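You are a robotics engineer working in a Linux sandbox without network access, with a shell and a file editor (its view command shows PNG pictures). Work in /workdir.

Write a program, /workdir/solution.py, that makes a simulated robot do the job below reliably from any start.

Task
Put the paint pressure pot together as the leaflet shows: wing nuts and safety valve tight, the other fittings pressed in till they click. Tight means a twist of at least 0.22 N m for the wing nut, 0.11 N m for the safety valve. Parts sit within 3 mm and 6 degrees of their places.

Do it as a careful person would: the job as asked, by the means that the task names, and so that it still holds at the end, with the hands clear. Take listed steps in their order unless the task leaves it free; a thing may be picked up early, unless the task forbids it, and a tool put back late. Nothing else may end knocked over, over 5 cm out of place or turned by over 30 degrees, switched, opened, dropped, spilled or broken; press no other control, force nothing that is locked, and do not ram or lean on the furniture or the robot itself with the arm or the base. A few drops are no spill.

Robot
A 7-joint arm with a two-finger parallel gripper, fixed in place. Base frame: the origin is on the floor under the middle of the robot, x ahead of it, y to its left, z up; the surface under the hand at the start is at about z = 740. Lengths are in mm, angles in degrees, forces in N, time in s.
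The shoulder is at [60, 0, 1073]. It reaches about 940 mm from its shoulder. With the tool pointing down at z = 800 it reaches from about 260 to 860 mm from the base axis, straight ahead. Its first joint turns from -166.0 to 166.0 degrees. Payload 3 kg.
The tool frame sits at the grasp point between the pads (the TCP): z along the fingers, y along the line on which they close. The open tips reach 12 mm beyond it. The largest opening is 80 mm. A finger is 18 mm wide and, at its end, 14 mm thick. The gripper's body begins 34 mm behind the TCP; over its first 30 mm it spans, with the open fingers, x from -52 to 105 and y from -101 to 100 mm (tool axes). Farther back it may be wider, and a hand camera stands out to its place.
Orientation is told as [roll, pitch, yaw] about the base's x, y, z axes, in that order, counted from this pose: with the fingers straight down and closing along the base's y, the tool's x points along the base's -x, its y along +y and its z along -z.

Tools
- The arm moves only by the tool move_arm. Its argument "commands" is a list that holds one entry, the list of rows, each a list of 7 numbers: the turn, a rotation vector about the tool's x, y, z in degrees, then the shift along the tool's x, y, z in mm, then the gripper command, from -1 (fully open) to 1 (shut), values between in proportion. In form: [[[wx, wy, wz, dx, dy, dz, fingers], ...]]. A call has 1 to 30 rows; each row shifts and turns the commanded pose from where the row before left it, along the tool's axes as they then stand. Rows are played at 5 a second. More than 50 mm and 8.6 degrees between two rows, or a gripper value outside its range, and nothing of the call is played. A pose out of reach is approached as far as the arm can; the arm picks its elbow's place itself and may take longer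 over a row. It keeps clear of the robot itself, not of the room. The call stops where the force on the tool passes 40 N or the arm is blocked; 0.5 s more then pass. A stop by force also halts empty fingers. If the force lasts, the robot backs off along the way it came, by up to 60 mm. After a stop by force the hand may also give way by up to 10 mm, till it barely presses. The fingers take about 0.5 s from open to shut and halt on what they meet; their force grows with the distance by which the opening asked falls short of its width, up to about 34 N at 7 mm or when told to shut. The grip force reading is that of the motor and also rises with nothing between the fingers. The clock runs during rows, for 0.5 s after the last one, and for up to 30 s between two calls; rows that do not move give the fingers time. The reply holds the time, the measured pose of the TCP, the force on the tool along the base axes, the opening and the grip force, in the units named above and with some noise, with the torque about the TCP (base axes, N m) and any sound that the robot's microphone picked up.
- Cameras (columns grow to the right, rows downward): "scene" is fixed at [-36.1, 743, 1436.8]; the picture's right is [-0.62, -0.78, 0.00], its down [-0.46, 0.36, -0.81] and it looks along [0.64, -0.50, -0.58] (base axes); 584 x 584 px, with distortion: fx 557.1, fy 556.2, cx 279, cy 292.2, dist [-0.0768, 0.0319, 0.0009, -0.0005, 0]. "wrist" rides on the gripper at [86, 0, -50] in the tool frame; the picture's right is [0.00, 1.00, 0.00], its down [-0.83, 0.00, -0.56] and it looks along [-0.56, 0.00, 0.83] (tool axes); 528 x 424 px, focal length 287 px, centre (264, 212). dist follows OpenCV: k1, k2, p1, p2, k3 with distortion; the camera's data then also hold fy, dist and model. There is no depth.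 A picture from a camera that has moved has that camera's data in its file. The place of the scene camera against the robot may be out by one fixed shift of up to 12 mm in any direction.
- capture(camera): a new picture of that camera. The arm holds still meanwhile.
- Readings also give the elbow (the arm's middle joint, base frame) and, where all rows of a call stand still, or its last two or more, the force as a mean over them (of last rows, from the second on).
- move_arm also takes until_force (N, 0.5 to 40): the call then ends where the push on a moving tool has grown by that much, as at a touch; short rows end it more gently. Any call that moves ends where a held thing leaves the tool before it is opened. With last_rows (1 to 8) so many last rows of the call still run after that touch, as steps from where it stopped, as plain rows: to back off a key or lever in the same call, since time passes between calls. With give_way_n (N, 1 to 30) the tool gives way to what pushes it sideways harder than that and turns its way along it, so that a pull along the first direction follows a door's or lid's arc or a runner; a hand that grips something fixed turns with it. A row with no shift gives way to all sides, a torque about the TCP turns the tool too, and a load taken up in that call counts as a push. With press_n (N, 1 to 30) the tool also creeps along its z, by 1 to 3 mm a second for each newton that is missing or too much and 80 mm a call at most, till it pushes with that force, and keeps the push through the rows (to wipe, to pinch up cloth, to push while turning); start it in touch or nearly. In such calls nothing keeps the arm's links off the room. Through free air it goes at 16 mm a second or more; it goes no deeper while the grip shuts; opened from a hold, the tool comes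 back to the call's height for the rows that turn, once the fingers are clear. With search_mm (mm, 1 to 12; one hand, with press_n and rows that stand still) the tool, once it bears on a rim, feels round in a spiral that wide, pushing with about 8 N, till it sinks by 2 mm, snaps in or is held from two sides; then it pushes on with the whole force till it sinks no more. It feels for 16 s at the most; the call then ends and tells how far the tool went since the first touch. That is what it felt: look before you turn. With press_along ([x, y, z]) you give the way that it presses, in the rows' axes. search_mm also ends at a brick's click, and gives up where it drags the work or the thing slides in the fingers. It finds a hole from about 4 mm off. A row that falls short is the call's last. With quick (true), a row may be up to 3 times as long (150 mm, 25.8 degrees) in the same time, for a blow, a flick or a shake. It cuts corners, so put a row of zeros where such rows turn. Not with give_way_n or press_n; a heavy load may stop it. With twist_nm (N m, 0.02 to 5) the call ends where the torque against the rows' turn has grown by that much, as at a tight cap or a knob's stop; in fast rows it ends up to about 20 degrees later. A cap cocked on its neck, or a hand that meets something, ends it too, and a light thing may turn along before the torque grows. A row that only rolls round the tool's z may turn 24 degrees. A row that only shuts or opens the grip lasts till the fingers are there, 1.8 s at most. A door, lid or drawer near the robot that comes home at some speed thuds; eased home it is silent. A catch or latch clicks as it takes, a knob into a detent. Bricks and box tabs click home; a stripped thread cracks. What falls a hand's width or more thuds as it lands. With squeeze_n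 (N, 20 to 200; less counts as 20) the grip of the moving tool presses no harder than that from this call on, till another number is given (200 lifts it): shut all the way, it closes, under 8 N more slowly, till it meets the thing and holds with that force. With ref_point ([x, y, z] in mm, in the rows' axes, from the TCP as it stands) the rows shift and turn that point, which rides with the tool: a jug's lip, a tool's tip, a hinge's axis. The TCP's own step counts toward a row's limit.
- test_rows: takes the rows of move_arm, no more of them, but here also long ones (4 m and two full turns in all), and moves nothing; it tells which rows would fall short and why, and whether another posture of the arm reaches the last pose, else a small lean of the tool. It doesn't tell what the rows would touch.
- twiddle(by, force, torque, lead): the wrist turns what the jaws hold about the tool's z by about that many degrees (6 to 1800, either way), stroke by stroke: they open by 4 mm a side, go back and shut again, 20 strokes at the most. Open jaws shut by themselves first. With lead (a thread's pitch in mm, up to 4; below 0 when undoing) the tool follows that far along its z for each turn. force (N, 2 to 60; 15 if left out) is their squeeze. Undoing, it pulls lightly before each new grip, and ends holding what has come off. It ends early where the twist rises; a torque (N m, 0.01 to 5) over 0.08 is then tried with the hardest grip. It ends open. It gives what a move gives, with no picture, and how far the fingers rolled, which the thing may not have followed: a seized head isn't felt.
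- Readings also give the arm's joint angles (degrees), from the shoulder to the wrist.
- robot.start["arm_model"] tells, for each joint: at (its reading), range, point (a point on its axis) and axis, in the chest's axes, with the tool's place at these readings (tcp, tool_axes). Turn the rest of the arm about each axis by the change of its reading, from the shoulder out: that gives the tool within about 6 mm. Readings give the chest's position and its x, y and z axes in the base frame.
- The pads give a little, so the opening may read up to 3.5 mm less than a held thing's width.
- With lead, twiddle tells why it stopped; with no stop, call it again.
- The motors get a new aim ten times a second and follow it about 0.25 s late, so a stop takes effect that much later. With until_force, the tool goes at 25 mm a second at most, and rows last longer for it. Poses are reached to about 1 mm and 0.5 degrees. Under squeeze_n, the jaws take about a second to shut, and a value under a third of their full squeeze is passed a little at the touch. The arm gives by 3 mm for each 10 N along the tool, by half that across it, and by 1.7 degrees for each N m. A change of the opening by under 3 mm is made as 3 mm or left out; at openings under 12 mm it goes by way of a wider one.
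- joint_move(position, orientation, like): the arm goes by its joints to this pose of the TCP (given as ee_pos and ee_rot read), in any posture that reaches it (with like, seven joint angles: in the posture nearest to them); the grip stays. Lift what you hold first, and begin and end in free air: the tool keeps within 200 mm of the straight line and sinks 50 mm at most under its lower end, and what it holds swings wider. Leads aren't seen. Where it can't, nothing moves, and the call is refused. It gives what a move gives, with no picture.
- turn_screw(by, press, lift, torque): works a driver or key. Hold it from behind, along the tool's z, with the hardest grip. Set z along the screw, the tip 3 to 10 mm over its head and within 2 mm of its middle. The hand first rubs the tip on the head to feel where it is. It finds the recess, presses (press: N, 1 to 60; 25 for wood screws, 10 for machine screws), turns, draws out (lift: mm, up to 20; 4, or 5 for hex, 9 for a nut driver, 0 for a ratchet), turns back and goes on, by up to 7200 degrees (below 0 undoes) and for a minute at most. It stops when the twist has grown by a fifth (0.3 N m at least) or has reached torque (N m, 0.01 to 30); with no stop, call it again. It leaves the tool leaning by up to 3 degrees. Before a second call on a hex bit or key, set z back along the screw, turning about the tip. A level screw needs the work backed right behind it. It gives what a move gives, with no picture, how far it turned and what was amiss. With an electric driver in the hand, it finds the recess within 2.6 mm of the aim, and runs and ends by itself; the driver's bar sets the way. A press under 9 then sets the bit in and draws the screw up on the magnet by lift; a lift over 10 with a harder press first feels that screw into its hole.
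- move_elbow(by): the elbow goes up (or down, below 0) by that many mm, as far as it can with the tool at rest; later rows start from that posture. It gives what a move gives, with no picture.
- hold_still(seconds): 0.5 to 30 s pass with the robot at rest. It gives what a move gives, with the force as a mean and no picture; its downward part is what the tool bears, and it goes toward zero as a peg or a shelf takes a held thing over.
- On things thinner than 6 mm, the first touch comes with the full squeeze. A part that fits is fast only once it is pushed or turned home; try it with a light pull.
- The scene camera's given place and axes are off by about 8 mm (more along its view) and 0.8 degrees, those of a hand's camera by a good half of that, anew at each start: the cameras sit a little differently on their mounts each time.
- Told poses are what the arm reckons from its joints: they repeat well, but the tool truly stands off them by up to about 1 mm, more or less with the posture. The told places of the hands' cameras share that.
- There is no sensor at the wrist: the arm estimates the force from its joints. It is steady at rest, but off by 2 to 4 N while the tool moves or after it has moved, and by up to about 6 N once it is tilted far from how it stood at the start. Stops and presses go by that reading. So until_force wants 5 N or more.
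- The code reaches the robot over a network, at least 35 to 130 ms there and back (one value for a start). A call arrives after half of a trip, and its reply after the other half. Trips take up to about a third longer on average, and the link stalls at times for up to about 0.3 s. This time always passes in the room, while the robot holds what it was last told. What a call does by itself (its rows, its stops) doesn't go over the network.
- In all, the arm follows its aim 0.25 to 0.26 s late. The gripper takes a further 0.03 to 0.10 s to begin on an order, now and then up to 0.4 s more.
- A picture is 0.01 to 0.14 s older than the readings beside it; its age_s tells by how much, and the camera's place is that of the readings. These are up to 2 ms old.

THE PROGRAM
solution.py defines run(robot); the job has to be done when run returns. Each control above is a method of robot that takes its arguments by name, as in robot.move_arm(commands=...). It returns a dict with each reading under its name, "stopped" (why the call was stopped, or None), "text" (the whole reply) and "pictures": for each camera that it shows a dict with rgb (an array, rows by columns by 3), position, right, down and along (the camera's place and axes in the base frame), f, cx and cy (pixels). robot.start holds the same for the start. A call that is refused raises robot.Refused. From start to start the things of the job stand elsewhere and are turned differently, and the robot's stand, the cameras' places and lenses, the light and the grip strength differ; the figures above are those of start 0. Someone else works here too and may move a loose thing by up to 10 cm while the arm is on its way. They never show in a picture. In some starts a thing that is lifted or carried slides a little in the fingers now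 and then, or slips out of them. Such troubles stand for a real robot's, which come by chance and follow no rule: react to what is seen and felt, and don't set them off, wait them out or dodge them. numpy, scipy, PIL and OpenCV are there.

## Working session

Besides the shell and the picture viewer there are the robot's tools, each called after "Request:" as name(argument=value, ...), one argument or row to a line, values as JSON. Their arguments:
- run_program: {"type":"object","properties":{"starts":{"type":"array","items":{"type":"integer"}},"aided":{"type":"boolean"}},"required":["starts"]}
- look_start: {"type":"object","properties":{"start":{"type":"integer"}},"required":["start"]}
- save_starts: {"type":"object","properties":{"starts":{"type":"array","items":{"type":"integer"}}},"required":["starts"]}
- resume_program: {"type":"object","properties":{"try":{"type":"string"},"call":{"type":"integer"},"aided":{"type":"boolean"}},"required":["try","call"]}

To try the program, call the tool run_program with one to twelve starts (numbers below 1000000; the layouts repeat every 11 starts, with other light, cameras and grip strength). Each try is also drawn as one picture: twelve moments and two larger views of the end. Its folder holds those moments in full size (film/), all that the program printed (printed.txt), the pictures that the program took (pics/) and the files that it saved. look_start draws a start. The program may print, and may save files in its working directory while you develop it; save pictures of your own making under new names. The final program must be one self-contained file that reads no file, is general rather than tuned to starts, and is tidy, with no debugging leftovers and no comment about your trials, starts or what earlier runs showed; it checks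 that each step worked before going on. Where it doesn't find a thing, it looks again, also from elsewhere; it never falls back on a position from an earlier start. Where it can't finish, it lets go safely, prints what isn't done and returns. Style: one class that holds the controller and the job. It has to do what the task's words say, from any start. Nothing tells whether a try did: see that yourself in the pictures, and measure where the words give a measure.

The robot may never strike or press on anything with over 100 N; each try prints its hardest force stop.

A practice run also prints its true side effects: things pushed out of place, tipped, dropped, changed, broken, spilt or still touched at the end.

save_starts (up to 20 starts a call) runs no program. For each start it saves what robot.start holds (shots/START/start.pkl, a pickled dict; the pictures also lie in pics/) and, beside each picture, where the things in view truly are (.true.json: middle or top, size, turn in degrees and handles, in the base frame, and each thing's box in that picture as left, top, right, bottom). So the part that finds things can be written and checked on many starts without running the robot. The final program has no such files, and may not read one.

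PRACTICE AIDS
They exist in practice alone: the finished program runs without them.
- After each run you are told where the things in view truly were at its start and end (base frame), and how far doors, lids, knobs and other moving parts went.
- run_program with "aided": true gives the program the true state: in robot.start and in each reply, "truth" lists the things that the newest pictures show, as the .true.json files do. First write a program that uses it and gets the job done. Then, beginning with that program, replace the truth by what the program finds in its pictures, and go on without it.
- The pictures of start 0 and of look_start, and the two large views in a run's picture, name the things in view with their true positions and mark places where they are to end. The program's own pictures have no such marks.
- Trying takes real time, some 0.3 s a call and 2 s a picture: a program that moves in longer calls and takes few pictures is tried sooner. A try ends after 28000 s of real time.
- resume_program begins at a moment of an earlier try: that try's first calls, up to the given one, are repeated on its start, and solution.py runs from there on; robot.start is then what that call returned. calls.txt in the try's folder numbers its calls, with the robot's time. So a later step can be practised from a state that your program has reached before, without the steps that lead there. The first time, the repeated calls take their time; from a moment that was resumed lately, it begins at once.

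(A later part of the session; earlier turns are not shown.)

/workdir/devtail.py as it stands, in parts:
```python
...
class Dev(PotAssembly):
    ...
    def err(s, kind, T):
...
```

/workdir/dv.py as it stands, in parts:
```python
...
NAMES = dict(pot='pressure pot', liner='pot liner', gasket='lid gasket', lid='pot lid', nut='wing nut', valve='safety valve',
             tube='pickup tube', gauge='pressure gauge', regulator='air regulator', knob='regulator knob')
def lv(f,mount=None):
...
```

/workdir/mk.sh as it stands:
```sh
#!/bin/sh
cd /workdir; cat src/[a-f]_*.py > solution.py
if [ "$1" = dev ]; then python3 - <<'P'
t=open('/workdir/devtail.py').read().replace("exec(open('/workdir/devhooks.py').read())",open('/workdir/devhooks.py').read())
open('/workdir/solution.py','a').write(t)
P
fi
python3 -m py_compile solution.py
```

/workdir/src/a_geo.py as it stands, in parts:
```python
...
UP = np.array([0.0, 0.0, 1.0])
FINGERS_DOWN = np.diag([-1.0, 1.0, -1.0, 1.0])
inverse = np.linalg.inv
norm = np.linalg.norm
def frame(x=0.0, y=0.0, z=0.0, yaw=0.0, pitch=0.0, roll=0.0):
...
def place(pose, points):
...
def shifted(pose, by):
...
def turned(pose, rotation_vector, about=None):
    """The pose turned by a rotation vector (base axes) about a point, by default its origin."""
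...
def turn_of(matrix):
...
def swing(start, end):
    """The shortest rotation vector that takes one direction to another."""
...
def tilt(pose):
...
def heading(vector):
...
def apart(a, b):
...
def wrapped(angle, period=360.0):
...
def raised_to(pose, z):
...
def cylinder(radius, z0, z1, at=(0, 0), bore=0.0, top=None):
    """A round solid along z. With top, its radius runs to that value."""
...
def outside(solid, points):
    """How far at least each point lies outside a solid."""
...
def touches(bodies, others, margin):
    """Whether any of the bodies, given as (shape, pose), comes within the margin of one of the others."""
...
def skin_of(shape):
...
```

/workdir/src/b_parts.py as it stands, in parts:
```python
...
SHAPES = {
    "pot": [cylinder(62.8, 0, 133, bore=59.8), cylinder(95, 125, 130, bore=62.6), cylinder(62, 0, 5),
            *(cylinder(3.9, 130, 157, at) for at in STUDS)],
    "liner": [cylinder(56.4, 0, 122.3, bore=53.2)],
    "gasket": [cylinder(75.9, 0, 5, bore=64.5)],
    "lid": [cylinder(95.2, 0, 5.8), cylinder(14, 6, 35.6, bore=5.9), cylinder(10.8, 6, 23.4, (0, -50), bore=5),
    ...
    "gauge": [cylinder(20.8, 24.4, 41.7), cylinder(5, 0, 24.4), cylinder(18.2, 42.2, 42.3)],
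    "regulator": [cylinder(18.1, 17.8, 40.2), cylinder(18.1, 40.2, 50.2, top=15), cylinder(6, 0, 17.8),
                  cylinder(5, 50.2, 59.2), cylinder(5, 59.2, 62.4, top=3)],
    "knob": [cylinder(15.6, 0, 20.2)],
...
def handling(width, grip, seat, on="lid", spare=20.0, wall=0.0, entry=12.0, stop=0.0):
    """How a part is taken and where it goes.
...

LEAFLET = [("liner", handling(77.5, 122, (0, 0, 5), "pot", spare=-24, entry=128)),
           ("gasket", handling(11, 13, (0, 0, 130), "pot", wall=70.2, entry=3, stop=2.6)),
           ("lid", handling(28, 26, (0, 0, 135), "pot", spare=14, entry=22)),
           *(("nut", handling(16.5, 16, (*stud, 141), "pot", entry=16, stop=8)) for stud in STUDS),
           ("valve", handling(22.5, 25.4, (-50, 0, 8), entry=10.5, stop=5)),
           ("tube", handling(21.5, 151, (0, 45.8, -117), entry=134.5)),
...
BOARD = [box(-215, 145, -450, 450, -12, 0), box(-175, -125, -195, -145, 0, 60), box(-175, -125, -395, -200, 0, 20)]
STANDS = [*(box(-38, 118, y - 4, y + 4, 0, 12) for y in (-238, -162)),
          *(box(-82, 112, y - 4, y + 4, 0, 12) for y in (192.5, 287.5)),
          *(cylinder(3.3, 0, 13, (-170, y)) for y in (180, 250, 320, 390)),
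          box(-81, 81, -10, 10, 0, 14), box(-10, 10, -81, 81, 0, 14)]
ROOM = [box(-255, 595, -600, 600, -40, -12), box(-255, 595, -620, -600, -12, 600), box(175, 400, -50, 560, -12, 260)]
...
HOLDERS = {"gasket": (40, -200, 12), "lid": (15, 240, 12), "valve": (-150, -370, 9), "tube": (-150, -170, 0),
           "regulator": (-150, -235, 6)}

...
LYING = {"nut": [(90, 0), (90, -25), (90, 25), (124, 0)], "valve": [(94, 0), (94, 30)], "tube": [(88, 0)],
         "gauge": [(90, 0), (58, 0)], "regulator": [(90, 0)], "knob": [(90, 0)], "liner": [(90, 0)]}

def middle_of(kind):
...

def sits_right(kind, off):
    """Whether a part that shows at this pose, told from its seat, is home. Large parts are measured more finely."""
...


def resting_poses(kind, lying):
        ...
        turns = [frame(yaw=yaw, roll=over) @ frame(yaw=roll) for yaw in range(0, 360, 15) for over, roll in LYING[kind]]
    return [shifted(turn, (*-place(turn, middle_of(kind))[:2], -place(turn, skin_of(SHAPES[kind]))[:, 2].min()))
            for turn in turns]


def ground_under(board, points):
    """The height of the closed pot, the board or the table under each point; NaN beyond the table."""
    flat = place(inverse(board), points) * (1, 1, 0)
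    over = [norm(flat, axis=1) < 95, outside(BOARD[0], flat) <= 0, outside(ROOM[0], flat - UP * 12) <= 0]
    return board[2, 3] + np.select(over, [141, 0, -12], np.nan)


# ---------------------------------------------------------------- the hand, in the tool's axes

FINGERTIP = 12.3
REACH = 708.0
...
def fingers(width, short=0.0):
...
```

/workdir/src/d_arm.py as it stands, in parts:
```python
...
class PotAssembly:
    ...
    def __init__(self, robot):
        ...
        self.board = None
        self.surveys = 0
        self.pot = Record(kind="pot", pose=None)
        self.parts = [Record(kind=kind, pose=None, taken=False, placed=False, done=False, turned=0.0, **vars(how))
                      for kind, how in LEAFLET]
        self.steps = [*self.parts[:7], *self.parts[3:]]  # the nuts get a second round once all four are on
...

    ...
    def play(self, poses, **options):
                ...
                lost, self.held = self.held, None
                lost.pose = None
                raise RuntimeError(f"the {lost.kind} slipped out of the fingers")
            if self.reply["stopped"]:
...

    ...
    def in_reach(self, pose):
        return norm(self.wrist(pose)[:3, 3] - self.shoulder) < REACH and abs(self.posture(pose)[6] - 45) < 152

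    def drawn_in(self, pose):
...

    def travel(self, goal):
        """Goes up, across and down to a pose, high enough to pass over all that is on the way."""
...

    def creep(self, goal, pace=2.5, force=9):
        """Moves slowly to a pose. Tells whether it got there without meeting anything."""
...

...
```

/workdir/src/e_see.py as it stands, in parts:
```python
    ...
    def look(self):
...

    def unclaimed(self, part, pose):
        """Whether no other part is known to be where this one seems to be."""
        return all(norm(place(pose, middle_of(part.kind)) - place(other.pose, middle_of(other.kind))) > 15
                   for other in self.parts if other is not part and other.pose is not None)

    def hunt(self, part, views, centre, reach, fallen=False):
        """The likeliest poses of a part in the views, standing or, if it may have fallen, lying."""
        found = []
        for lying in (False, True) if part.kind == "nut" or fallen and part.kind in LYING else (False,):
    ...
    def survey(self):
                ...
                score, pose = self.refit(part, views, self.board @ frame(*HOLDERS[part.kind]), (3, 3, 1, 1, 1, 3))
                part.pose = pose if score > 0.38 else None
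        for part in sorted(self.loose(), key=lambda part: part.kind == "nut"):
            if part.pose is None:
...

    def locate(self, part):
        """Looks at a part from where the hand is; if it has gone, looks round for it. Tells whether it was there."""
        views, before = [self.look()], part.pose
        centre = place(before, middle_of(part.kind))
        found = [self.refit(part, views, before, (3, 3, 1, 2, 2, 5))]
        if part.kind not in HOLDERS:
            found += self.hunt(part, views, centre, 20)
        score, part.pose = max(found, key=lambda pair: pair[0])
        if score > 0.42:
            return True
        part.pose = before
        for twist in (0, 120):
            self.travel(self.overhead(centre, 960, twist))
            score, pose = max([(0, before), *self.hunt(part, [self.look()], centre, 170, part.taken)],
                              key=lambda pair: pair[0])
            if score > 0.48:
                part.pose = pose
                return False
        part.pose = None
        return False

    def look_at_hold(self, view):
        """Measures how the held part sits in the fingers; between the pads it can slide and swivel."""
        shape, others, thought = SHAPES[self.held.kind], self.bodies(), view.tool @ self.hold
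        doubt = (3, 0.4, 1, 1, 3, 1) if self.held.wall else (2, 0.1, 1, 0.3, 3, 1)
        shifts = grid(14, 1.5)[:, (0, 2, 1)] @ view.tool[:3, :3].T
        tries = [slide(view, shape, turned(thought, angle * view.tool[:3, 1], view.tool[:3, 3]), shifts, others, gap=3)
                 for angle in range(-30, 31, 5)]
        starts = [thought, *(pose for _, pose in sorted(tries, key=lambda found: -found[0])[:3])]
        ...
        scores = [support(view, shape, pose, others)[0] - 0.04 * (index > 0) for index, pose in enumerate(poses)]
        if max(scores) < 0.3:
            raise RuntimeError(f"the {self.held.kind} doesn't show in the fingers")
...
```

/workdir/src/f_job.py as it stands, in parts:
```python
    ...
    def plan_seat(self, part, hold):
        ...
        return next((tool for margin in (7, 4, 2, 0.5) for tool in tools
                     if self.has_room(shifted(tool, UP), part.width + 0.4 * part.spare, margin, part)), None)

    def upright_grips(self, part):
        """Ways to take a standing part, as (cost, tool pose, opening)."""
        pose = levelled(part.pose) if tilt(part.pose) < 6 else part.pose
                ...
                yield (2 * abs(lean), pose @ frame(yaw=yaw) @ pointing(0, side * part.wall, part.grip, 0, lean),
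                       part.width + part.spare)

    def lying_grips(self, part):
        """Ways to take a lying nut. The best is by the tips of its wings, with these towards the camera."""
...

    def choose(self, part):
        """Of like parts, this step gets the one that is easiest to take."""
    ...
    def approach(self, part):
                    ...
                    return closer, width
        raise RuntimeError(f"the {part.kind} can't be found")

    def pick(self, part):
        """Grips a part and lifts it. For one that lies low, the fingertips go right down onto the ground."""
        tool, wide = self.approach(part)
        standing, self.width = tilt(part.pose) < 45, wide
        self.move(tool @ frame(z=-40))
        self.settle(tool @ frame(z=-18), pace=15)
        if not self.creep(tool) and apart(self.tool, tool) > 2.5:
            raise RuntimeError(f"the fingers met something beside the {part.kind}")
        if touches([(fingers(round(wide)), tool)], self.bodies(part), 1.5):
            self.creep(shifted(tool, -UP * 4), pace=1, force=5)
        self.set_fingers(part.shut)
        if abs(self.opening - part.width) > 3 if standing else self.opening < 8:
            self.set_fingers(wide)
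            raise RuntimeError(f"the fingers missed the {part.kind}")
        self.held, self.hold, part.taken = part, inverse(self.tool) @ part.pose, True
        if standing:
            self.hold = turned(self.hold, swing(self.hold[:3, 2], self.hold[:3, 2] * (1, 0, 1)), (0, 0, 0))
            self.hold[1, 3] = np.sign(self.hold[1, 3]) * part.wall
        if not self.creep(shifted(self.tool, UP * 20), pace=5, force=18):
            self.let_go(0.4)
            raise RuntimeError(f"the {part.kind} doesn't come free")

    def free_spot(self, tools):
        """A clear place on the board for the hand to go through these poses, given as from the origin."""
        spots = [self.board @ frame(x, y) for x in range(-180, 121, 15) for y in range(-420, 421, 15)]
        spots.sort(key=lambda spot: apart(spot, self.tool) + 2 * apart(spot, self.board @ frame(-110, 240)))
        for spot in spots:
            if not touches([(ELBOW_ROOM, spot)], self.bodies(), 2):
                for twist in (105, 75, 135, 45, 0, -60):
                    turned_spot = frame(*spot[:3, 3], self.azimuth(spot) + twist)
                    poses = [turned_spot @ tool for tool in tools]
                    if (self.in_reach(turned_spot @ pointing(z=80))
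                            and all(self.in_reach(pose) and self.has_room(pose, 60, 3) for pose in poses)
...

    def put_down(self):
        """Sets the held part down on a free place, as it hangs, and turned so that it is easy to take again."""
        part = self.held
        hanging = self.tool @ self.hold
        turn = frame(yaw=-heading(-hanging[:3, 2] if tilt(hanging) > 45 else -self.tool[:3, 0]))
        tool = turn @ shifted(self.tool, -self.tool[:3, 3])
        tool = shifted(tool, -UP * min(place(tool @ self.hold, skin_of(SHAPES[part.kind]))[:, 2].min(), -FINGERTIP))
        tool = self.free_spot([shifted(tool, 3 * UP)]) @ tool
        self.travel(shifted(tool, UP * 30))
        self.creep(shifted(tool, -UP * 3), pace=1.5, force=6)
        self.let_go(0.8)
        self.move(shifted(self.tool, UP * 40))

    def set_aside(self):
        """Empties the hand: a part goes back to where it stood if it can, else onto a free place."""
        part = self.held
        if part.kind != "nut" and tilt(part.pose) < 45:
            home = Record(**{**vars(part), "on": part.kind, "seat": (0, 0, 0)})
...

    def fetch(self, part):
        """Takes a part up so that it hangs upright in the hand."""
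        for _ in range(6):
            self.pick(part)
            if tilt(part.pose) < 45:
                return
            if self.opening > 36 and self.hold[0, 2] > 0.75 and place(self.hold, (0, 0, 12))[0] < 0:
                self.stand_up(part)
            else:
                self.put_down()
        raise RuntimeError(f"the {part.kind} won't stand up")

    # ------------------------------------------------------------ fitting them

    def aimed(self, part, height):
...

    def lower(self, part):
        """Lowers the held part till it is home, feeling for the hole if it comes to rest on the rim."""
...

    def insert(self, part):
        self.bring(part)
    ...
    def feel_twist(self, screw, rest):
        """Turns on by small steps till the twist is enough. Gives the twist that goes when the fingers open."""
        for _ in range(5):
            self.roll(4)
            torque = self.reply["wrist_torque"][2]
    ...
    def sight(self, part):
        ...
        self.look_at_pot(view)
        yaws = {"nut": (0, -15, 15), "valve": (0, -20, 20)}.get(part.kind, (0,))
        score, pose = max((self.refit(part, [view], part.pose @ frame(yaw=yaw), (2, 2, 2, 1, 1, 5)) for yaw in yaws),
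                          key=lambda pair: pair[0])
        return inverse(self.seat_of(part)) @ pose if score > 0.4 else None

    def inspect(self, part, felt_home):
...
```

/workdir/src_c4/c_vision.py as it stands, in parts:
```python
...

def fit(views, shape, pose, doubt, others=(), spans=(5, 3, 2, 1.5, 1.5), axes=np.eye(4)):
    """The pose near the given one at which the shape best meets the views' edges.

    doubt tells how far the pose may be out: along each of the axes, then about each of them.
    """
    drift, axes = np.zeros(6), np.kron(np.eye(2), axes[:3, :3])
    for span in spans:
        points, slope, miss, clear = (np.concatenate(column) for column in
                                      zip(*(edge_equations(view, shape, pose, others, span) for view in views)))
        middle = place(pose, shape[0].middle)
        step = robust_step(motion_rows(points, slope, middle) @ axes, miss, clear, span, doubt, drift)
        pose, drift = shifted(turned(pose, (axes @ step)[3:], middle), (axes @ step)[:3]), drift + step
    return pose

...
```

View /workdir/start0/pics/000_scene.png

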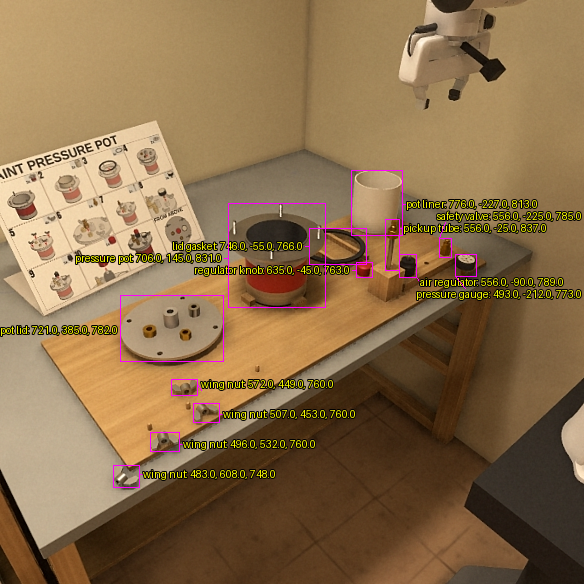

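```bash
cd /workdir && rm -rf src_c5 && cp -r src src_c5 && python3 - <<'P'
import re
def sub(f, a, b, n=1):
    s=open(f).read(); assert s.count(a)>=1, (f,a); 
    if n==1: assert s.count(a)==1,(f,a,s.count(a))
    open(f,'w').write(s.replace(a,b))
V='src/c_vision.py'; B='src/b_parts.py'; D='src/d_arm.py'; E='src/e_see.py'; F='src/f_job.py'
sub(V,'''spans=(5, 3, 2, 1.5, 1.5), axes=np.eye(4)):
    """The pose near the given one at which the shape best meets the views' edges.

    doubt tells how far the pose may be out: along each of the axes, then about each of them.
    """
    drift, axes = np.zeros(6), np.kron(np.eye(2), axes[:3, :3])
''','''spans=(5, 3, 2, 1.5, 1.5), axes=None):
    """The pose near the given one at which the shape best meets the views' edges.

    doubt tells how far the pose may be out: along each of the axes, then about each of them. These are given as a
    pose; by default they are the base's axes, drawn through the shape's middle.
    """
    axes = frame(*place(pose, shape[0].middle)) if axes is None else axes
    drift, pivot, axes = np.zeros(6), axes[:3, 3], np.kron(np.eye(2), axes[:3, :3])
''')
sub(V,'''        middle = place(pose, shape[0].middle)
        step = robust_step(motion_rows(points, slope, middle) @ axes, miss, clear, span, doubt, drift)
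        pose, drift = shifted(turned(pose, (axes @ step)[3:], middle), (axes @ step)[:3]), drift + step
''','''        step = robust_step(motion_rows(points, slope, pivot) @ axes, miss, clear, span, doubt, drift)
        pose, drift = shifted(turned(pose, (axes @ step)[3:], pivot), (axes @ step)[:3]), drift + step
''')
sub(B,'''[cylinder(18.1, 17.8, 40.2), cylinder(18.1, 40.2, 50.2, top=15), cylinder(6, 0, 17.8),
                  cylinder(5, 50.2, 59.2), cylinder(5, 59.2, 62.4, top=3)],''',
'''[cylinder(18.1, 17.8, 40.2), cylinder(18.1, 40.2, 44, top=15), cylinder(15, 44, 50.2),
                  cylinder(6, 2, 17.8), cylinder(5, 50.2, 59.2), cylinder(5, 59.2, 62.4, top=3)],''')
sub(E,'''        doubt = (3, 0.4, 1, 1, 3, 1) if self.held.wall else (2, 0.1, 1, 0.3, 3, 1)
        shifts = grid(14, 1.5)[:, (0, 2, 1)] @ view.tool[:3, :3].T
''','''        doubt = (3, 1, 0.3, 1, 3, 1) if self.held.wall else (2, 1, 1, 0.3, 3, 1)
        shifts = np.vstack([grid(14, 1.5)[:, (0, 2, 1)] + (0, y, 0) for y in (-1, 0, 1)]) @ view.tool[:3, :3].T
''')
P
./mk.sh; cat dv.py; cat > t15.py <<'P'
"""look_at_hold (class method) on saved views"""
from dv import *
class J(PotAssembly):
    def __init__(s,p):
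        s.board=p['board']; s.held=Record(kind=p['held'],**vars(dict(LEAFLET)[p['held']])); s.hold=p['hold']; s.o=[(BOARD+STANDS+ROOM,p['board'])]+[(SHAPES[k],T) for k,T in p['things'] if T is not None and k!=p['held']]
    def bodies(s,*a): return s.o
for r in sys.argv[1:]:
    for f in sorted(glob.glob(f'runs/{r}/v0*.pkl')):
        p=pickle.load(open(f,'rb'))
        if p['held']:
            v=lv(f); v.screens=[(fingers(round(v.opening)-1),v.tool),(PALM[:1],v.tool)]
            j=J(p); H=j.hold
            try: s=j.look_at_hold(v)
            except RuntimeError as e: print(v.name,e); continue
            kind=p['held']; c=place(v.tool@j.hold,middle_of(kind)); L=[t for t in v.truth or [] if t['name']==NAMES[kind]]
            e=((c-min(L,key=lambda t:norm(t['centre']-c))['centre'])@v.tool[:3,:3]).round(1) if L else ''
            print(v.name,kind,'%.2f'%s,(j.hold-H)[:3,3].round(1),turn_of(j.hold@inverse(H)).round(1),'err(tool axes)',e)
P
ls runs | tail -30; python3 t15.py 028_start32 028_start41
```

```text
"""dev helpers on top of the src parts"""
import glob,pickle,sys,json
for f in sorted(glob.glob('/workdir/src/[a-c]_*.py')): exec(compile(open(f).read(),f,'exec'))
np.set_printoptions(precision=2,suppress=True,linewidth=170)
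D0=np.array([3.37,-2.42,-4.42,-0.05,0.27,-0.21])
def mount(d): return shifted(turned(np.eye(4),d[3:]),d[:3])
def pk(f,d=D0):
    p=pickle.load(open(f,'rb')); v=make_view(p); v.pose=v.told@mount(d); v.name=f.split('/')[-1]
    v.tool=np.eye(4); v.tool[:3,3],v.tool[:3,:3]=p['pose']; v.opening=p.get('opening',80); v.truth=p.get('truth'); return v
def overlay(v,things,sc=2,crop=None,flip=True):
    im=cv2.resize((255*(v.rgb[...,::-1]/255.)**.7).astype(np.uint8),None,fx=sc,fy=sc,interpolation=cv2.INTER_CUBIC)
    for i,(sh,T) in enumerate(things):
        P,N,_=contour(v,sh,T,[t for j,t in enumerate(things) if j!=i],gap=3)
        if len(P)<2: continue
        uv=project(v,P)[0]; m,c=nearest_edges(v,uv,N,1.5); g=c*np.exp(-.5*(m/.9)**2)
        for u,k in zip(uv,g): cv2.circle(im,tuple(np.clip(((u+.5)*sc-.5)*16,-1e5,1e5).astype(int).tolist()),11,(0,255,0) if k>.4 else (255,0,255),-1,cv2.LINE_AA,4)
    if crop is not None:
        c=((project(v,np.array(crop[0],float))[0])*sc).astype(int); h=crop[1]
        im=cv2.copyMakeBorder(im,h,h,h,h,cv2.BORDER_CONSTANT); c=np.clip(c,0,v.size*sc).astype(int); im=im[c[1]:c[1]+2*h,c[0]:c[0]+2*h]
    return np.ascontiguousarray(im[::-1,::-1]) if flip and v.size[0]!=v.size[1] else im
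def sheet(ims,cols,out='/tmp/m.png',labels=None):
    ims=list(ims)
    for im,l in zip(ims,labels or []): cv2.putText(im,str(l),(3,13),0,.45,(255,255,0),1,cv2.LINE_AA)
    while len(ims)%cols: ims.append(ims[0]*0)
    cv2.imwrite(out,np.vstack([np.hstack(ims[i:i+cols]) for i in range(0,len(ims),cols)]))
def desc(T): return '%s tilt %.1f yaw %.1f'%(T[:3,3].round(1),tilt(T),heading(T[:3,0]))
NAMES = dict(pot='pressure pot', liner='pot liner', gasket='lid gasket', lid='pot lid', nut='wing nut', valve='safety valve',
             tube='pickup tube', gauge='pressure gauge', regulator='air regulator', knob='regulator knob')
def lv(f,mount=None):
    p=pickle.load(open(f,'rb')); v=make_view(p); v.p=p; v.pose=v.told@(p['mount'] if mount is None else mount); v.name=f.split('/')[-2][4:]+'/'+f[-8:-4]; v.n=int(f[-8:-4])
    v.tool=np.eye(4); v.tool[:3,3],v.tool[:3,:3]=p['pose']; v.opening=p['opening']; v.truth=p['truth'] or []
    v.screens=[(fingers(round(v.opening)-2),v.tool),(PALM[:1],v.tool)]; return v
def dataset(run):
    fs=sorted(glob.glob(run+'/v0*.pkl')); last=pickle.load(open(fs[-1],'rb'))
    return [lv(f,last['mount']) for f in fs],last['board']
def truepose(kind,t):
    P=skin_of(SHAPES[kind]); m=(P.min(0)+P.max(0))/2
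    R=frame(yaw=t['yaw']+(0 if kind=='nut' else 90),roll=t['tilt'] if kind=='nut' else 0)
    return shifted(R,np.array(t['centre'])-R[:3,:3]@m)
def plain(v,c,h,sc):
    return overlay(v,[],sc,(c,h))
019_start7
019_start9
020_start0
021_start0
022_start0
023_start0
024_start0
025_start0
026_start32
026_start41
027_start41
027_start44
027_start45
027_start47
027_start50
027_start51
027_start53
027_start55
027_start56
027_start58
028_start32
028_start41
029_start0
029_start3
029_start6
029_start7
030_start3
030_start32
031_start32
031_start47Traceback (most recent call last):
  File "/workdir/t15.py", line 3, in <module>
    class J(PotAssembly):
            ^^^^^^^^^^^
NameError: name 'PotAssembly' is not defined
```

```bash
cd /workdir && sed -i 's/^class J(PotAssembly):/exec(open("src\/d_arm.py").read()+open("src\/e_see.py").read()+open("src\/f_job.py").read())\nclass J(PotAssembly):/' t15.py && python3 t15.py 028_start32 028_start41 026_start32
```

```text
start32/0033 liner 0.79 [ 0.5  0.9 -0.4] [-0.8  0.1  1.3] err(tool axes) [ 0.7 -1.  -0.1]
start32/0035 liner 0.73 [-0.2 -0.1  0.1] [ 0.  -0.  -0.1] err(tool axes) [ 1.2  0.3 -0.2]
start32/0041 liner 0.88 [ 0.1  0.1 -0.1] [-0. -0.  0.] err(tool axes) [ 2.   0.3 -0.4]
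start32/0057 gasket 0.79 [-3.4 -1.8 -1.5] [-1.3  0.5  0.2] err(tool axes) [ 0.5 -1.6  0.1]
start32/0059 gasket 0.70 [-1.1 -0.8  0.5] [ 1.3 -1.1  0.5] err(tool axes) [-0.6 -2.1 -2.5]
start32/0061 gasket 0.75 [-0.1 -0.   0.1] [ 0.1 -0.   0. ] err(tool axes) [-0.7 -1.8 -2.6]
start32/0063 gasket 0.85 [ 0.1 -0.  -0.1] [ 0.   0.1 -0. ] err(tool axes) [-0.  -1.7 -0.4]
start32/0077 gasket 0.83 [ 0.9 -1.8 -2. ] [-1.5  0.1 -0.1] err(tool axes) [ 0.1 -0.9 -0.7]
start32/0079 gasket 0.60 [-0.4 -0.3  1.4] [ 1.1 -2.1  0. ] err(tool axes) [ 0.6 -1.1 -2.4]
start32/0096 lid 0.65 [-0.5 -1.4 -0.3] [0.4 0.2 0.4] err(tool axes) [ 1.3  0.1 -0.9]
start32/0098 lid 0.65 [ 0.6 -0.3 -0.3] [0.1 0.  0.4] err(tool axes) [ 1.7 -0.6 -1.1]
start32/0135 nut 0.60 [-0.7 -1.   1. ] [ 0.3 -0.8  0.2] err(tool axes) [ 0.5  1.3 -0. ]
start32/0137 nut 0.59 [-0.8 -0.2  0.5] [0.3 0.  0.4] err(tool axes) [ 1.  -0.   0.5]
start32/0140 nut 0.61 [ 0.2 -0.1 -0.2] [ 0.4 -0.1 -0.1] err(tool axes) [0.4 0.1 0.2]
start32/0204 nut 0.58 [-1.5 -1.  -0.2] [ 0.1 -0.5  0.6] err(tool axes) [0.4 0.4 0.3]
start32/0206 nut 0.58 [-1.3 -0.8  0.8] [ 0.3 -0.3 -3. ] err(tool axes) [ 1.1 -0.5 -0.1]
start32/0306 nut 0.59 [-1.  -1.  -0.4] [ 0.1 -0.5  0.2] err(tool axes) [1.4 0.2 0.3]
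start32/0308 nut 0.49 [-7.5 -0.3  4.5] [  0.4 -15.8  -0.2] err(tool axes) [ 0.6 -0.5 -0.1]
start32/0310 nut 0.53 [ 1.2 -0.1 -0.6] [ 0.3  0.2 -0.3] err(tool axes) [ 2.1  0.2 -0.5]
start32/0385 nut 0.61 [-1.2 -1.1  1.1] [ 0.2 -0.8  0.5] err(tool axes) [ 0.4 -1.2  0.5]
start32/0387 nut 0.64 [-0.4 -0.3  0.3] [ 0.4 -0.1 -0.1] err(tool axes) [ 0.5 -0.1  0.7]
start32/0474 valve 0.57 [ 2.4 -1.2 -1.1] [-0.   0.8  1. ] err(tool axes) [ 0.5 -1.1 -1.8]
start32/0476 valve 0.59 [ 2.1 -0.6 -1.9] [ 0.6 -1.3  1. ] err(tool axes) [ 1.8 -0.5 -1.5]
start32/0479 valve 0.60 [ 0.1 -0.3 -0.1] [0.5 0.  1.1] err(tool axes) [ 1.4 -0.5 -0.8]
start32/0505 tube 0.65 [ 0.8  0.3 -0.7] [-0.6  0.3  0.1] err(tool axes) [ 1.2 -1.   0.5]
start32/0507 tube 0.75 [-2.2  0.9  0. ] [-0.7 -0.7  0.1] err(tool axes) [ 1.5 -0.2  1. ]
start32/0510 tube 0.76 [0.9 0.1 0.1] [-0.1  0.4  0. ] err(tool axes) [1.5 0.2 0.5]
start32/0529 gauge 0.74 [-0.7 -1.8  0.1] [ 1.  -0.2  0. ] err(tool axes) [-0.3 -1.5 -0.4]
start32/0531 gauge 0.74 [ 1.  -1.2 -0.9] [ 1.1 -0.2  0. ] err(tool axes) [ 0.4 -0.5  0.5]
start32/0550 regulator 0.46 [-0.4 -0.9 -0.8] [-0.4  0.3 -0. ] err(tool axes) [-0.1 -0.6 -0.7]
start32/0552 regulator 0.46 [-0.4 -1.  -0.8] [-0.3  0.3 -0. ] err(tool axes) [-0.4 -0.3 -0.8]
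start41/0034 liner 0.76 [ 0.1 -0.7  0.2] [ 0.2 -0.1  0. ] err(tool axes) [0.7 0.1 0.1]
start41/0036 liner 0.65 [-0.3 -0.1  0.1] [ 0.1 -0.1  0. ] err(tool axes) [-0.6  0.9  0.4]
start41/0040 liner 0.79 [ 0.7  0.2 -0. ] [-0.1  0.2 -0. ] err(tool axes) [-0.1  0.7 -0.2]
start32/0032 liner 0.79 [ 0.4 -0.9 -0.5] [-0.1  0.1  0.2] err(tool axes) [ 0.4 -1.6 -0.3]
start32/0034 liner 0.74 [-0.2 -0.3  0.1] [ 0.1 -0.1 -0.2] err(tool axes) [ 1.4  0.1 -0.4]
start32/0050 gasket 0.79 [-4.3 -1.9 -1.5] [-1.3  0.3  0.2] err(tool axes) [-0.1 -1.7  0.2]
start32/0052 gasket 0.76 [-0.9 -0.2  0.6] [-0.  -0.2  0.1] err(tool axes) [ 0.6 -0.8 -0.5]
start32/0065 lid 0.66 [-0.2 -1.4 -0.4] [0.4 0.2 0.4] err(tool axes) [ 1.4  0.1 -0.1]
start32/0067 lid 0.67 [ 0.2 -0.8 -0.1] [0.1 0.  0.6] err(tool axes) [ 1.7 -0.3 -0.6]
start32/0101 nut 0.60 [-1.2 -1.2  0.8] [ 0.3 -0.7  0.7] err(tool axes) [ 0.4 -0.5  0.6]
start32/0103 nut 0.61 [-0.9 -0.5  0.5] [ 0.3 -0.4 -0.2] err(tool axes) [ 1.7 -0.  -0.3]
```

```bash
cd /workdir && cat > /tmp/ed.py <<'P'
def sub(f, a, b):
    s=open(f).read(); assert s.count(a)==1,(f,a,s.count(a))
    open(f,'w').write(s.replace(a,b))
def between(f, a, b, new):
    s=open(f).read(); i=s.index(a); j=s.index(b,i) if b else len(s)
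    open(f,'w').write(s[:i]+new+s[j:])
G='/workdir/src/a_geo.py'; V='/workdir/src/c_vision.py'; B='/workdir/src/b_parts.py'; D='/workdir/src/d_arm.py'; E='/workdir/src/e_see.py'; F='/workdir/src/f_job.py'
P
python3 - <<'P'
exec(open('/tmp/ed.py').read())
sub(B,'''         "gauge": [(90, 0), (58, 0)], "regulator": [(90, 0)], "knob": [(90, 0)], "liner": [(90, 0)]}''',
'''         "gauge": [(90, 0), (58, 0)], "regulator": [(90, 0)], "knob": [(90, 0)]}''')
sub(B,'''    return [shifted(turn, (*-place(turn, middle_of(kind))[:2], -place(turn, skin_of(SHAPES[kind]))[:, 2].min()))
            for turn in turns]
''','''    poses = [shifted(turn, (*-place(turn, middle_of(kind))[:2], -place(turn, skin_of(SHAPES[kind]))[:, 2].min()))
             for turn in turns]
    return poses + [shifted(pose, UP * 12) for pose in poses if kind in ("gasket", "lid")]
''')
between(B,'def ground_under','# ---------------------------------------------------------------- the hand','''def ground_under(board, points):
    """The height of what lies under each point: the closed pot, a holder, the board or the table; else NaN."""
    flat = place(inverse(board), points) * (1, 1, 0)
    over = [norm(flat, axis=1) < 95, *(outside(solid, flat + UP * solid.middle[2]) <= 0 for solid in (*BOARD[::-1], ROOM[0]))]
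    return board[2, 3] + np.select(over, [141, 20, 60, 0, -12], np.nan)


''')
sub(B,'''    over = [norm(flat, axis=1) < 95, *(outside(solid, flat + UP * solid.middle[2]) <= 0 for solid in (*BOARD[::-1], ROOM[0]))]
    return board[2, 3] + np.select(over, [141, 20, 60, 0, -12], np.nan)
''','''    floors = [cylinder(95, 0, 141), *BOARD[::-1], ROOM[0]]
    over = [outside(solid, flat + UP * solid.middle[2]) <= 0 for solid in floors]
    return board[2, 3] + np.select(over, [solid.skin[:, 2].max() for solid in floors], np.nan)
''')
sub(B,'''           "regulator": (-150, -235, 6)}''','''           "gauge": (-150, -305, 6), "regulator": (-150, -235, 6)}''')
sub(B,'''spare=-24, entry=128)),''','''spare=-24, entry=128, stop=1)),''')
sub(B,'''handling(77.5, 122,''','''handling(77.5, 121,''')

sub(D,'''        self.parts = [Record(kind=kind, pose=None, taken=False, placed=False, done=False, turned=0.0, **vars(how))
                      for kind, how in LEAFLET]''','''        self.parts = [Record(kind=kind, pose=None, last_seen=None, taken=False, placed=False, done=False, turned=0.0,
                             **vars(how)) for kind, how in LEAFLET]''')
sub(D,'''        self.surveys = 0
''','''        self.surveys = 0
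        self.bare_spots = []
''')
sub(D,'''                lost.pose = None
''','''                lost.pose, lost.last_seen = None, place(self.tool @ self.hold, middle_of(lost.kind))
''')
sub(D,'''        return norm(self.wrist(pose)[:3, 3] - self.shoulder) < REACH and abs(self.posture(pose)[6] - 45) < 152
''','''        """Whether the arm is long enough for a pose, and the wrist can turn and bend that far."""
        posture, outward = self.posture(pose), pose[:3, 2] @ frame(yaw=self.azimuth(pose))[:3, 0]
        return (norm(self.wrist(pose)[:3, 3] - self.shoulder) < REACH and abs(posture[6] - 45) < 152
                and norm(posture[3:6]) < 58 and outward > -0.52)
''')

between(E,'    def unclaimed','    def hunt','''    def unclaimed(self, part, pose):
        """Whether a part may be at this pose: no other is known to be there, and it wasn't sought there in vain."""
        spots = [place(other.pose, middle_of(other.kind)) for other in self.parts
                 if other is not part and other.pose is not None]
        spots += [spot for kind, spot in self.bare_spots if kind == part.kind]
        return all(norm(place(pose, middle_of(part.kind)) - spot) > 15 for spot in spots)

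''')
sub(E,'''                part.pose = pose if score > 0.38 else None
''','''                part.pose = pose if score > 0.38 and self.unclaimed(part, pose) else None
''')
between(E,'    def locate','    def look_at_hold','''    def locate(self, part):
        """Looks at a part from where the hand is. Tells whether it is there."""
        views, centre = [self.look()], place(part.pose, middle_of(part.kind))
        found = [self.refit(part, views, part.pose, (3, 3, 1, 2, 2, 5))]
        if part.kind not in HOLDERS or part.taken or found[0][0] < 0.55:
            found += self.hunt(part, views, centre, 20, part.taken)
        score, part.pose = max(found, key=lambda pair: pair[0])
        if score < 0.4:
            part.pose, part.last_seen = None, centre
            self.bare_spots = [*self.bare_spots[-5:], (part.kind, centre)]
        return part.pose is not None

    def look_for(self, part):
        """Looks for a part that has gone: from two sides round the place where it was last, then all over."""
        if part.last_seen is not None:
            centre, part.last_seen, views = part.last_seen, None, []
            for twist in (0, 120):
                self.travel(self.overhead(centre, max(980, ground_under(self.board, [centre])[0] + 150), twist))
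                views.append(self.look())
            part.pose = next((pose for score, pose in self.hunt(part, views, centre, 170, part.taken)
                              if score > 0.45), None)
        if part.pose is None:
            self.survey()
        if part.pose is None:
            self.bare_spots = self.bare_spots[1:]
            raise RuntimeError(f"the {part.kind} doesn't show anywhere")

''')
sub(E,'if max(scores) < 0.3:','if max(scores) < 0.25:')

sub(F,'''self.has_room(shifted(tool, UP), part.width + 0.4 * part.spare, margin, part)), None)''','''self.has_room(shifted(tool, UP * margin), part.width + 0.4 * part.spare, margin, part)), None)''')
P
grep -n "margin in (7" -B8 -A3 src/f_job.py
```

```text
6-
7-    def plan_seat(self, part, hold):
8-        """The tool's pose at which a part, held like that, is let go on its seat; None if there is none."""
9-        seat = shifted(self.seat_of(part), UP * part.stop)
10-        tools = [seat @ frame(yaw=yaw) @ inverse(hold) for yaw in range(0, 360, 360 if part.kind == "lid" else 10)]
11-        tools = [tool for tool in tools
12-                 if self.in_reach(tool) and self.in_reach(shifted(tool, UP * (part.entry - part.stop + 12)))]
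13-        tools.sort(key=lambda tool: abs(self.posture(tool)[6] - 45))
14:        return next((tool for margin in (7, 4, 2, 0.5) for tool in tools
15-                     if self.has_room(shifted(tool, UP * margin), part.width + 0.4 * part.spare, margin, part)), None)
16-
17-    def upright_grips(self, part):
```

```bash
cd /workdir && python3 - <<'P'
exec(open('/tmp/ed.py').read())
between(F,'''        return next((tool for margin in (7, 4, 2, 0.5)''','    def upright_grips','''        slack, opening = UP * (3.5 if part.wall else 1), part.width + 0.4 * part.spare
        return next((tool for margin in (7, 4, 2, 0.5) for tool in tools
                     if self.has_room(shifted(tool, slack), opening, margin, part)), None)

''')
between(F,'    def lying_grips','    def choose','''    def low_grip(self, part, along, yaw, lean):
        """The tool's pose at a point on a lying part's axis, with the fingertips just off the ground."""
        point, slope = place(part.pose, (0, 0, along)), np.radians(abs(lean))
        under = ground_under(self.board, place(part.pose, [(0, 0, 3), (0, 0, along)]))
        ground = np.nanmax([*under[under < point[2]], place(part.pose, skin_of(SHAPES[part.kind]))[:, 2].min() - 3])
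        return pointing(*point[:2], ground + 0.5 + FINGERTIP * np.cos(slope) + 10 * np.sin(slope), yaw, lean)

    def nut_grips(self, nut):
        """Ways to take a lying nut. It is stood up from a grip by the tips of its wings, these towards the camera."""
        for along, turn, rise, lean, width in product((17, 14, 9, 4), range(0, 360, 10), (0, 3), (0, 15, -15, 30, -30),
                                                      (54, 49)):
            skew = min(abs(wrapped(turn, 180)), 0.5 * abs(wrapped(turn - 90, 180)))
            direct = along > 12 and abs(wrapped(turn)) <= 10 and lean <= 0
            cost = (40 if direct else 90 if skew <= 10 else 140) + 0.4 * skew + 0.3 * abs(lean) - along + 3 * rise
            if skew <= 10 or turn % 20 == 0:
                tool = self.low_grip(nut, along, heading(-nut.pose[:3, 2]) + turn, lean)
                yield cost + 54 - width, shifted(tool, UP * rise), width, False

    def fitting_grips(self, part):
        """Ways to take a fitting that has fallen over. With the hand leaning over its top it can be fitted at once."""
        for extra, turn, lean, spare in product((0, 4, -5), (0, 180), range(-30, 56, 5), (20, 10)):
            tool = self.low_grip(part, part.grip + extra, heading(part.pose[:3, 2]) + turn, lean)
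            tool = raised_to(tool, max(tool[2, 3], place(part.pose, (0, 0, part.grip + extra))[2]))
            slant, cost = tilt(inverse(part.pose) @ tool @ FINGERS_DOWN), abs(extra) + 20 - spare
            if slant < 52:
                yield cost + slant + 0.5 * abs(lean), tool, part.width + spare, True
            yield cost + 100 + abs(lean), tool, part.width + spare, False

    def plan_grip(self, part):
        """The best way to take a part that leaves the hand room, as (cost, tool pose, opening)."""
        grips = self.upright_grips if standing(part) else self.nut_grips if part.kind == "nut" else self.fitting_grips
        options, twist = [], self.posture(self.tool)[6]
        for cost, tool, width, to_seat in grips(part):
            if self.in_reach(tool):
                cost += 0.02 * abs(self.posture(tool)[6] - twist) + 0.02 * abs(self.posture(tool)[6] - 45)
                options += [(cost + extra, tool, width, to_seat, margin)
                            for extra, margin in ((0, 6), (6, 3), (14, 1.5))]
        for cost, tool, width, to_seat, margin in sorted(options, key=lambda option: option[0]):
            ways = ((tool, width), (tool, part.width), (tool @ frame(z=-25), width))
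            if (all(self.has_room(pose, gap, margin, part) for pose, gap in ways)
                    and (not to_seat or self.plan_seat(part, inverse(tool) @ part.pose) is not None)):
                return cost, tool, width
        return np.inf, None, None

''')
sub(F,'''        """Ways to take a standing part, as (cost, tool pose, opening)."""''','''        """Ways to take a standing part, as (cost, tool pose, opening, whether it is then fitted in that grip)."""''')
sub(F,'''                       part.width + part.spare)
''','''                       part.width + part.spare, True)
''')
sub(F,'''            if part.pose is None:
                self.survey()
                continue
            self.choose(part)
''','''            if part.pose is None:
                self.look_for(part)
            self.choose(part)
''')
sub(F,'''        raise RuntimeError(f"the {part.kind} can't be found")''','''        raise RuntimeError(f"the {part.kind} is never where it seemed to be")''')
between(F,'    def pick(','    def free_spot','''    def pick(self, part):
        """Grips a part and lifts it. For one that lies low, the fingertips go right down onto the ground."""
        tool, wide = self.approach(part)
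        by_hub, self.width = standing(part) or part.kind != "nut", wide
        self.move(tool @ frame(z=-40))
        self.settle(tool @ frame(z=-18), pace=15)
        if not self.creep(tool) and apart(self.tool, tool) > 2.5:
            raise RuntimeError(f"the fingers met something beside the {part.kind}")
        if touches([(fingers(round(wide)), tool)], self.bodies(part), 1.5):
            self.creep(shifted(tool, -UP * 4), pace=1, force=5)
        self.set_fingers(part.shut)
        if abs(self.opening - part.width) > 3 if by_hub else self.opening < 8:
            self.set_fingers(wide)
            raise RuntimeError(f"the fingers missed the {part.kind}")
        self.held, self.hold, part.taken = part, inverse(self.tool) @ part.pose, True
        if by_hub:
            self.hold = turned(self.hold, swing(self.hold[:3, 2], self.hold[:3, 2] * (1, 0, 1)), (0, 0, 0))
            self.hold[1, 3] = np.sign(self.hold[1, 3]) * part.wall
        if not self.creep(shifted(self.tool, UP * 20), pace=5, force=18):
            self.let_go(0.4)
            raise RuntimeError(f"the {part.kind} doesn't come free")
        self.leave_edge()

    def leave_edge(self):
        """Carries what is held away from the table's front edge before it is lifted high."""
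        here = place(inverse(self.board), self.tool[:3, 3])
        inward = shifted(self.tool, self.board[:3, 0] * (-75 - here[0]))
        for goal in (shifted(inward, UP * rise) for rise in range(0, 90, 10) if here[0] < -90):
            if self.in_reach(goal) and self.clear(goal):
                return self.travel(goal)

''')
between(F,'    def put_down','    def set_aside','''    def put_down(self):
        """Sets the held part down on a free place, as it hangs, and turned so that it is easy to take again."""
        part = self.held
        hanging = self.tool @ self.hold
        way = -self.tool[:3, 0] if tilt(hanging) < 45 else hanging[:3, 2] * (-1 if part.kind == "nut" else 1)
        tool = frame(yaw=-heading(way)) @ shifted(self.tool, -self.tool[:3, 3])
        tool = shifted(tool, -UP * min(place(tool @ self.hold, skin_of(SHAPES[part.kind]))[:, 2].min(), -FINGERTIP))
        again = pointing(*place(tool @ self.hold, (0, 0, part.grip))[:2], max(tool[2, 3], 16) + 3,
                         lean=45 if tilt(hanging) > 45 and part.kind != "nut" else 0)
        tool = self.free_spot([shifted(tool, 3 * UP), again]) @ tool
        self.travel(shifted(tool, UP * 30))
        self.creep(shifted(tool, -UP * 3), pace=1.5, force=6)
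        self.let_go(0.8)
        self.move(shifted(self.tool, UP * 40))

''')
sub(F,'''        if part.kind != "nut" and tilt(part.pose) < 45:''','''        if part.kind != "nut" and standing(part):''')
between(F,'    def fetch','    # ------------------------------------------------------------ fitting them','''    def fetch(self, part):
        """Takes a part up in a grip in which it can be fitted."""
        for _ in range(6):
            self.pick(part)
            if standing(part) or part.kind != "nut" and self.plan_seat(part, self.hold) is not None:
                return
            by_wings = part.kind == "nut" and self.opening > 36
            if by_wings and self.hold[0, 2] > 0.75 and place(self.hold, (0, 0, 12))[0] < 0:
                self.stand_up(part)
            else:
                self.put_down()
        raise RuntimeError(f"the {part.kind} won't stand up")

''')
between(F,'    def lower(','    def insert','''    def push(self, rows, **options):
        """Lets the arm press straight down, however the hand leans."""
        self.play([self.tool] * rows, press_along=(-UP @ self.tool[:3, :3]).tolist(), **options)

    def lower(self, part):
        """Lowers the held part till it is home, feeling for the hole if it comes to rest on the rim."""
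        for radius in (3, 5, None):
            if self.above_seat(part) > part.entry:
                self.creep(self.aimed(part, part.stop if part.entry < 50 else part.entry - 12), pace=2, force=7)
            if part.stop + 8 < self.above_seat(part) < part.entry - 5:
                if self.creep(shifted(self.tool, UP * (part.stop + 6 - self.above_seat(part))), pace=5):
                    if part.kind == "liner":
                        self.line_up(part, 3)
                        self.line_up(part, part.stop)
                    else:
                        self.creep(shifted(self.tool, UP * (part.stop - self.above_seat(part))), pace=2)
            if self.above_seat(part) < part.stop + 3.5:
                return
            if radius is None or part.wall:
                raise RuntimeError(f"the {part.kind} doesn't go in")
            self.push(3, press_n=5, search_mm=radius)

    def press_home(self, part):
        """Presses a push fit in till it clicks, or till it stands a light pull."""
        for force in (21, 28):
            self.push(10, press_n=force)
            self.play([shifted(self.tool, UP * 0.5 * force)] * 2)
            if self.clicked or not self.creep(shifted(self.tool, UP * 7), pace=1.2, force=7):
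                return
        raise RuntimeError(f"the {part.kind} doesn't click")

''')
sub(F,'''        for _ in range(5):
            self.roll(4)''','''        for _ in range(7):
            self.roll(2.5)''')
between(F,'''        yaws = {"nut": (0, -15, 15), "valve"''','''        return inverse(self.seat_of(part)) @ pose if''','''        yaws = {"nut": (0, -15, 15), "valve": (0, -20, 20)}.get(part.kind, (0,))
        starts = [shifted(part.pose @ frame(yaw=yaw), shift) for yaw in yaws for shift in grid(2, 2)[::2]]
        doubt = (2, 2, 1, 0.5, 0.5, 1) if part.kind == "liner" else (2, 2, 2, 1, 1, 5)
        score, pose = max((self.refit(part, [view], start, doubt) for start in starts), key=lambda pair: pair[0])
''')
sub(B,'''def sits_right''','''def standing(part):
    return tilt(part.pose) < 45


def sits_right''')
between(D,'    def travel','    def creep','''    def clear(self, pose):
        """Whether the hand, with what it holds, passes there well clear of everything."""
        return not touches(self.hand(pose, self.opening) + self.load(pose), self.bodies(), 15)

    def travel(self, goal):
        """Goes up, across and down to a pose, high enough to pass over all that is on the way."""
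        for height in np.arange(max(self.tool[2, 3], goal[2, 3]), 1200, 20):
            up, over = (self.drawn_in(raised_to(pose, height)) for pose in (self.tool, goal))
            if all(self.clear(pose) for pose in self.line(up, over, 25)[:-1]):
                break
        self.move(up, over, goal)

''')
P
./mk.sh; awk 'length>120{print FILENAME": "FNR": "length}' src/*.py; cat mock.py | head -70
```

```text
src/b_parts.py: 53: 121
src/f_job.py: 297: 123
"""planning only: can every part be taken and seated in every layout?"""
import glob,pickle,sys,time
exec(compile(''.join(open(f).read() for f in sorted(glob.glob('/workdir/src/[a-f]_*.py'))),'solution.py','exec'))
np.set_printoptions(precision=0,suppress=True,linewidth=170)
import truth as TR
NAMES = dict(pot='pressure pot', liner='pot liner', gasket='lid gasket', lid='pot lid', nut='wing nut', valve='safety valve',
             tube='pickup tube', gauge='pressure gauge', regulator='air regulator', knob='regulator knob')
def truepose(kind,t):
    P=skin_of(SHAPES[kind]); m=(P.min(0)+P.max(0))/2
    R=frame(yaw=t['yaw']+(0 if kind=='nut' else 90),roll=t['tilt'] if kind=='nut' else 0)
    return shifted(R,np.array(t['centre'])-R[:3,:3]@m)
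class R: Refused=KeyError
def job(n):
    r=R(); r.start=pickle.load(open(f'shots/{n}/start.pkl','rb')); s=PotAssembly(r)
    c,yaw,_=TR.board(n); s.board=s.pot.pose=frame(*c,752,yaw); T=TR.layout(n); nuts=[t for t in T if t['name']=='wing nut']
    for p in s.parts:
        if p.kind in HOLDERS: p.pose=s.board@frame(*HOLDERS[p.kind])
        else:
            L=[nuts.pop()] if p.kind=='nut' and nuts else [t for t in T if t['name']==NAMES[p.kind] and p.kind!='nut']
            p.pose=truepose(p.kind,L[0]) if L else None
    return s
if __name__=='__main__':
  for n in map(int,sys.argv[1:]):
    s=job(n); out=[]
    for p in s.parts:
        if p.pose is None: out.append(p.kind+' ?'); continue
        t0=time.time()
        try:
            _,tool,w=s.plan_grip(p); txt='%s l%.0f'%(p.kind,norm(s.posture(tool)[3:6]))
            if tilt(p.pose)>45:
                h=inverse(tool)@p.pose; txt+=' direct' if h[0,2]>0.8 and place(h,(0,0,12))[0]<0 else ' RELAY'
                p.pose=s.board@frame(-110,240,0,30); _,tool,w=s.plan_grip(p); txt+=' l%.0f'%norm(s.posture(tool)[3:6])
            st=s.plan_seat(p,inverse(tool)@p.pose); txt+=' tw%.0f'%s.posture(st)[6]
        except (RuntimeError,TypeError) as e: txt='FAIL '+p.kind
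        if time.time()-t0>2: txt+=' %.0fs'%(time.time()-t0)
        out.append(txt); p.pose=s.seat_of(p); p.placed=True
    print(n,'; '.join(out),flush=True)
```

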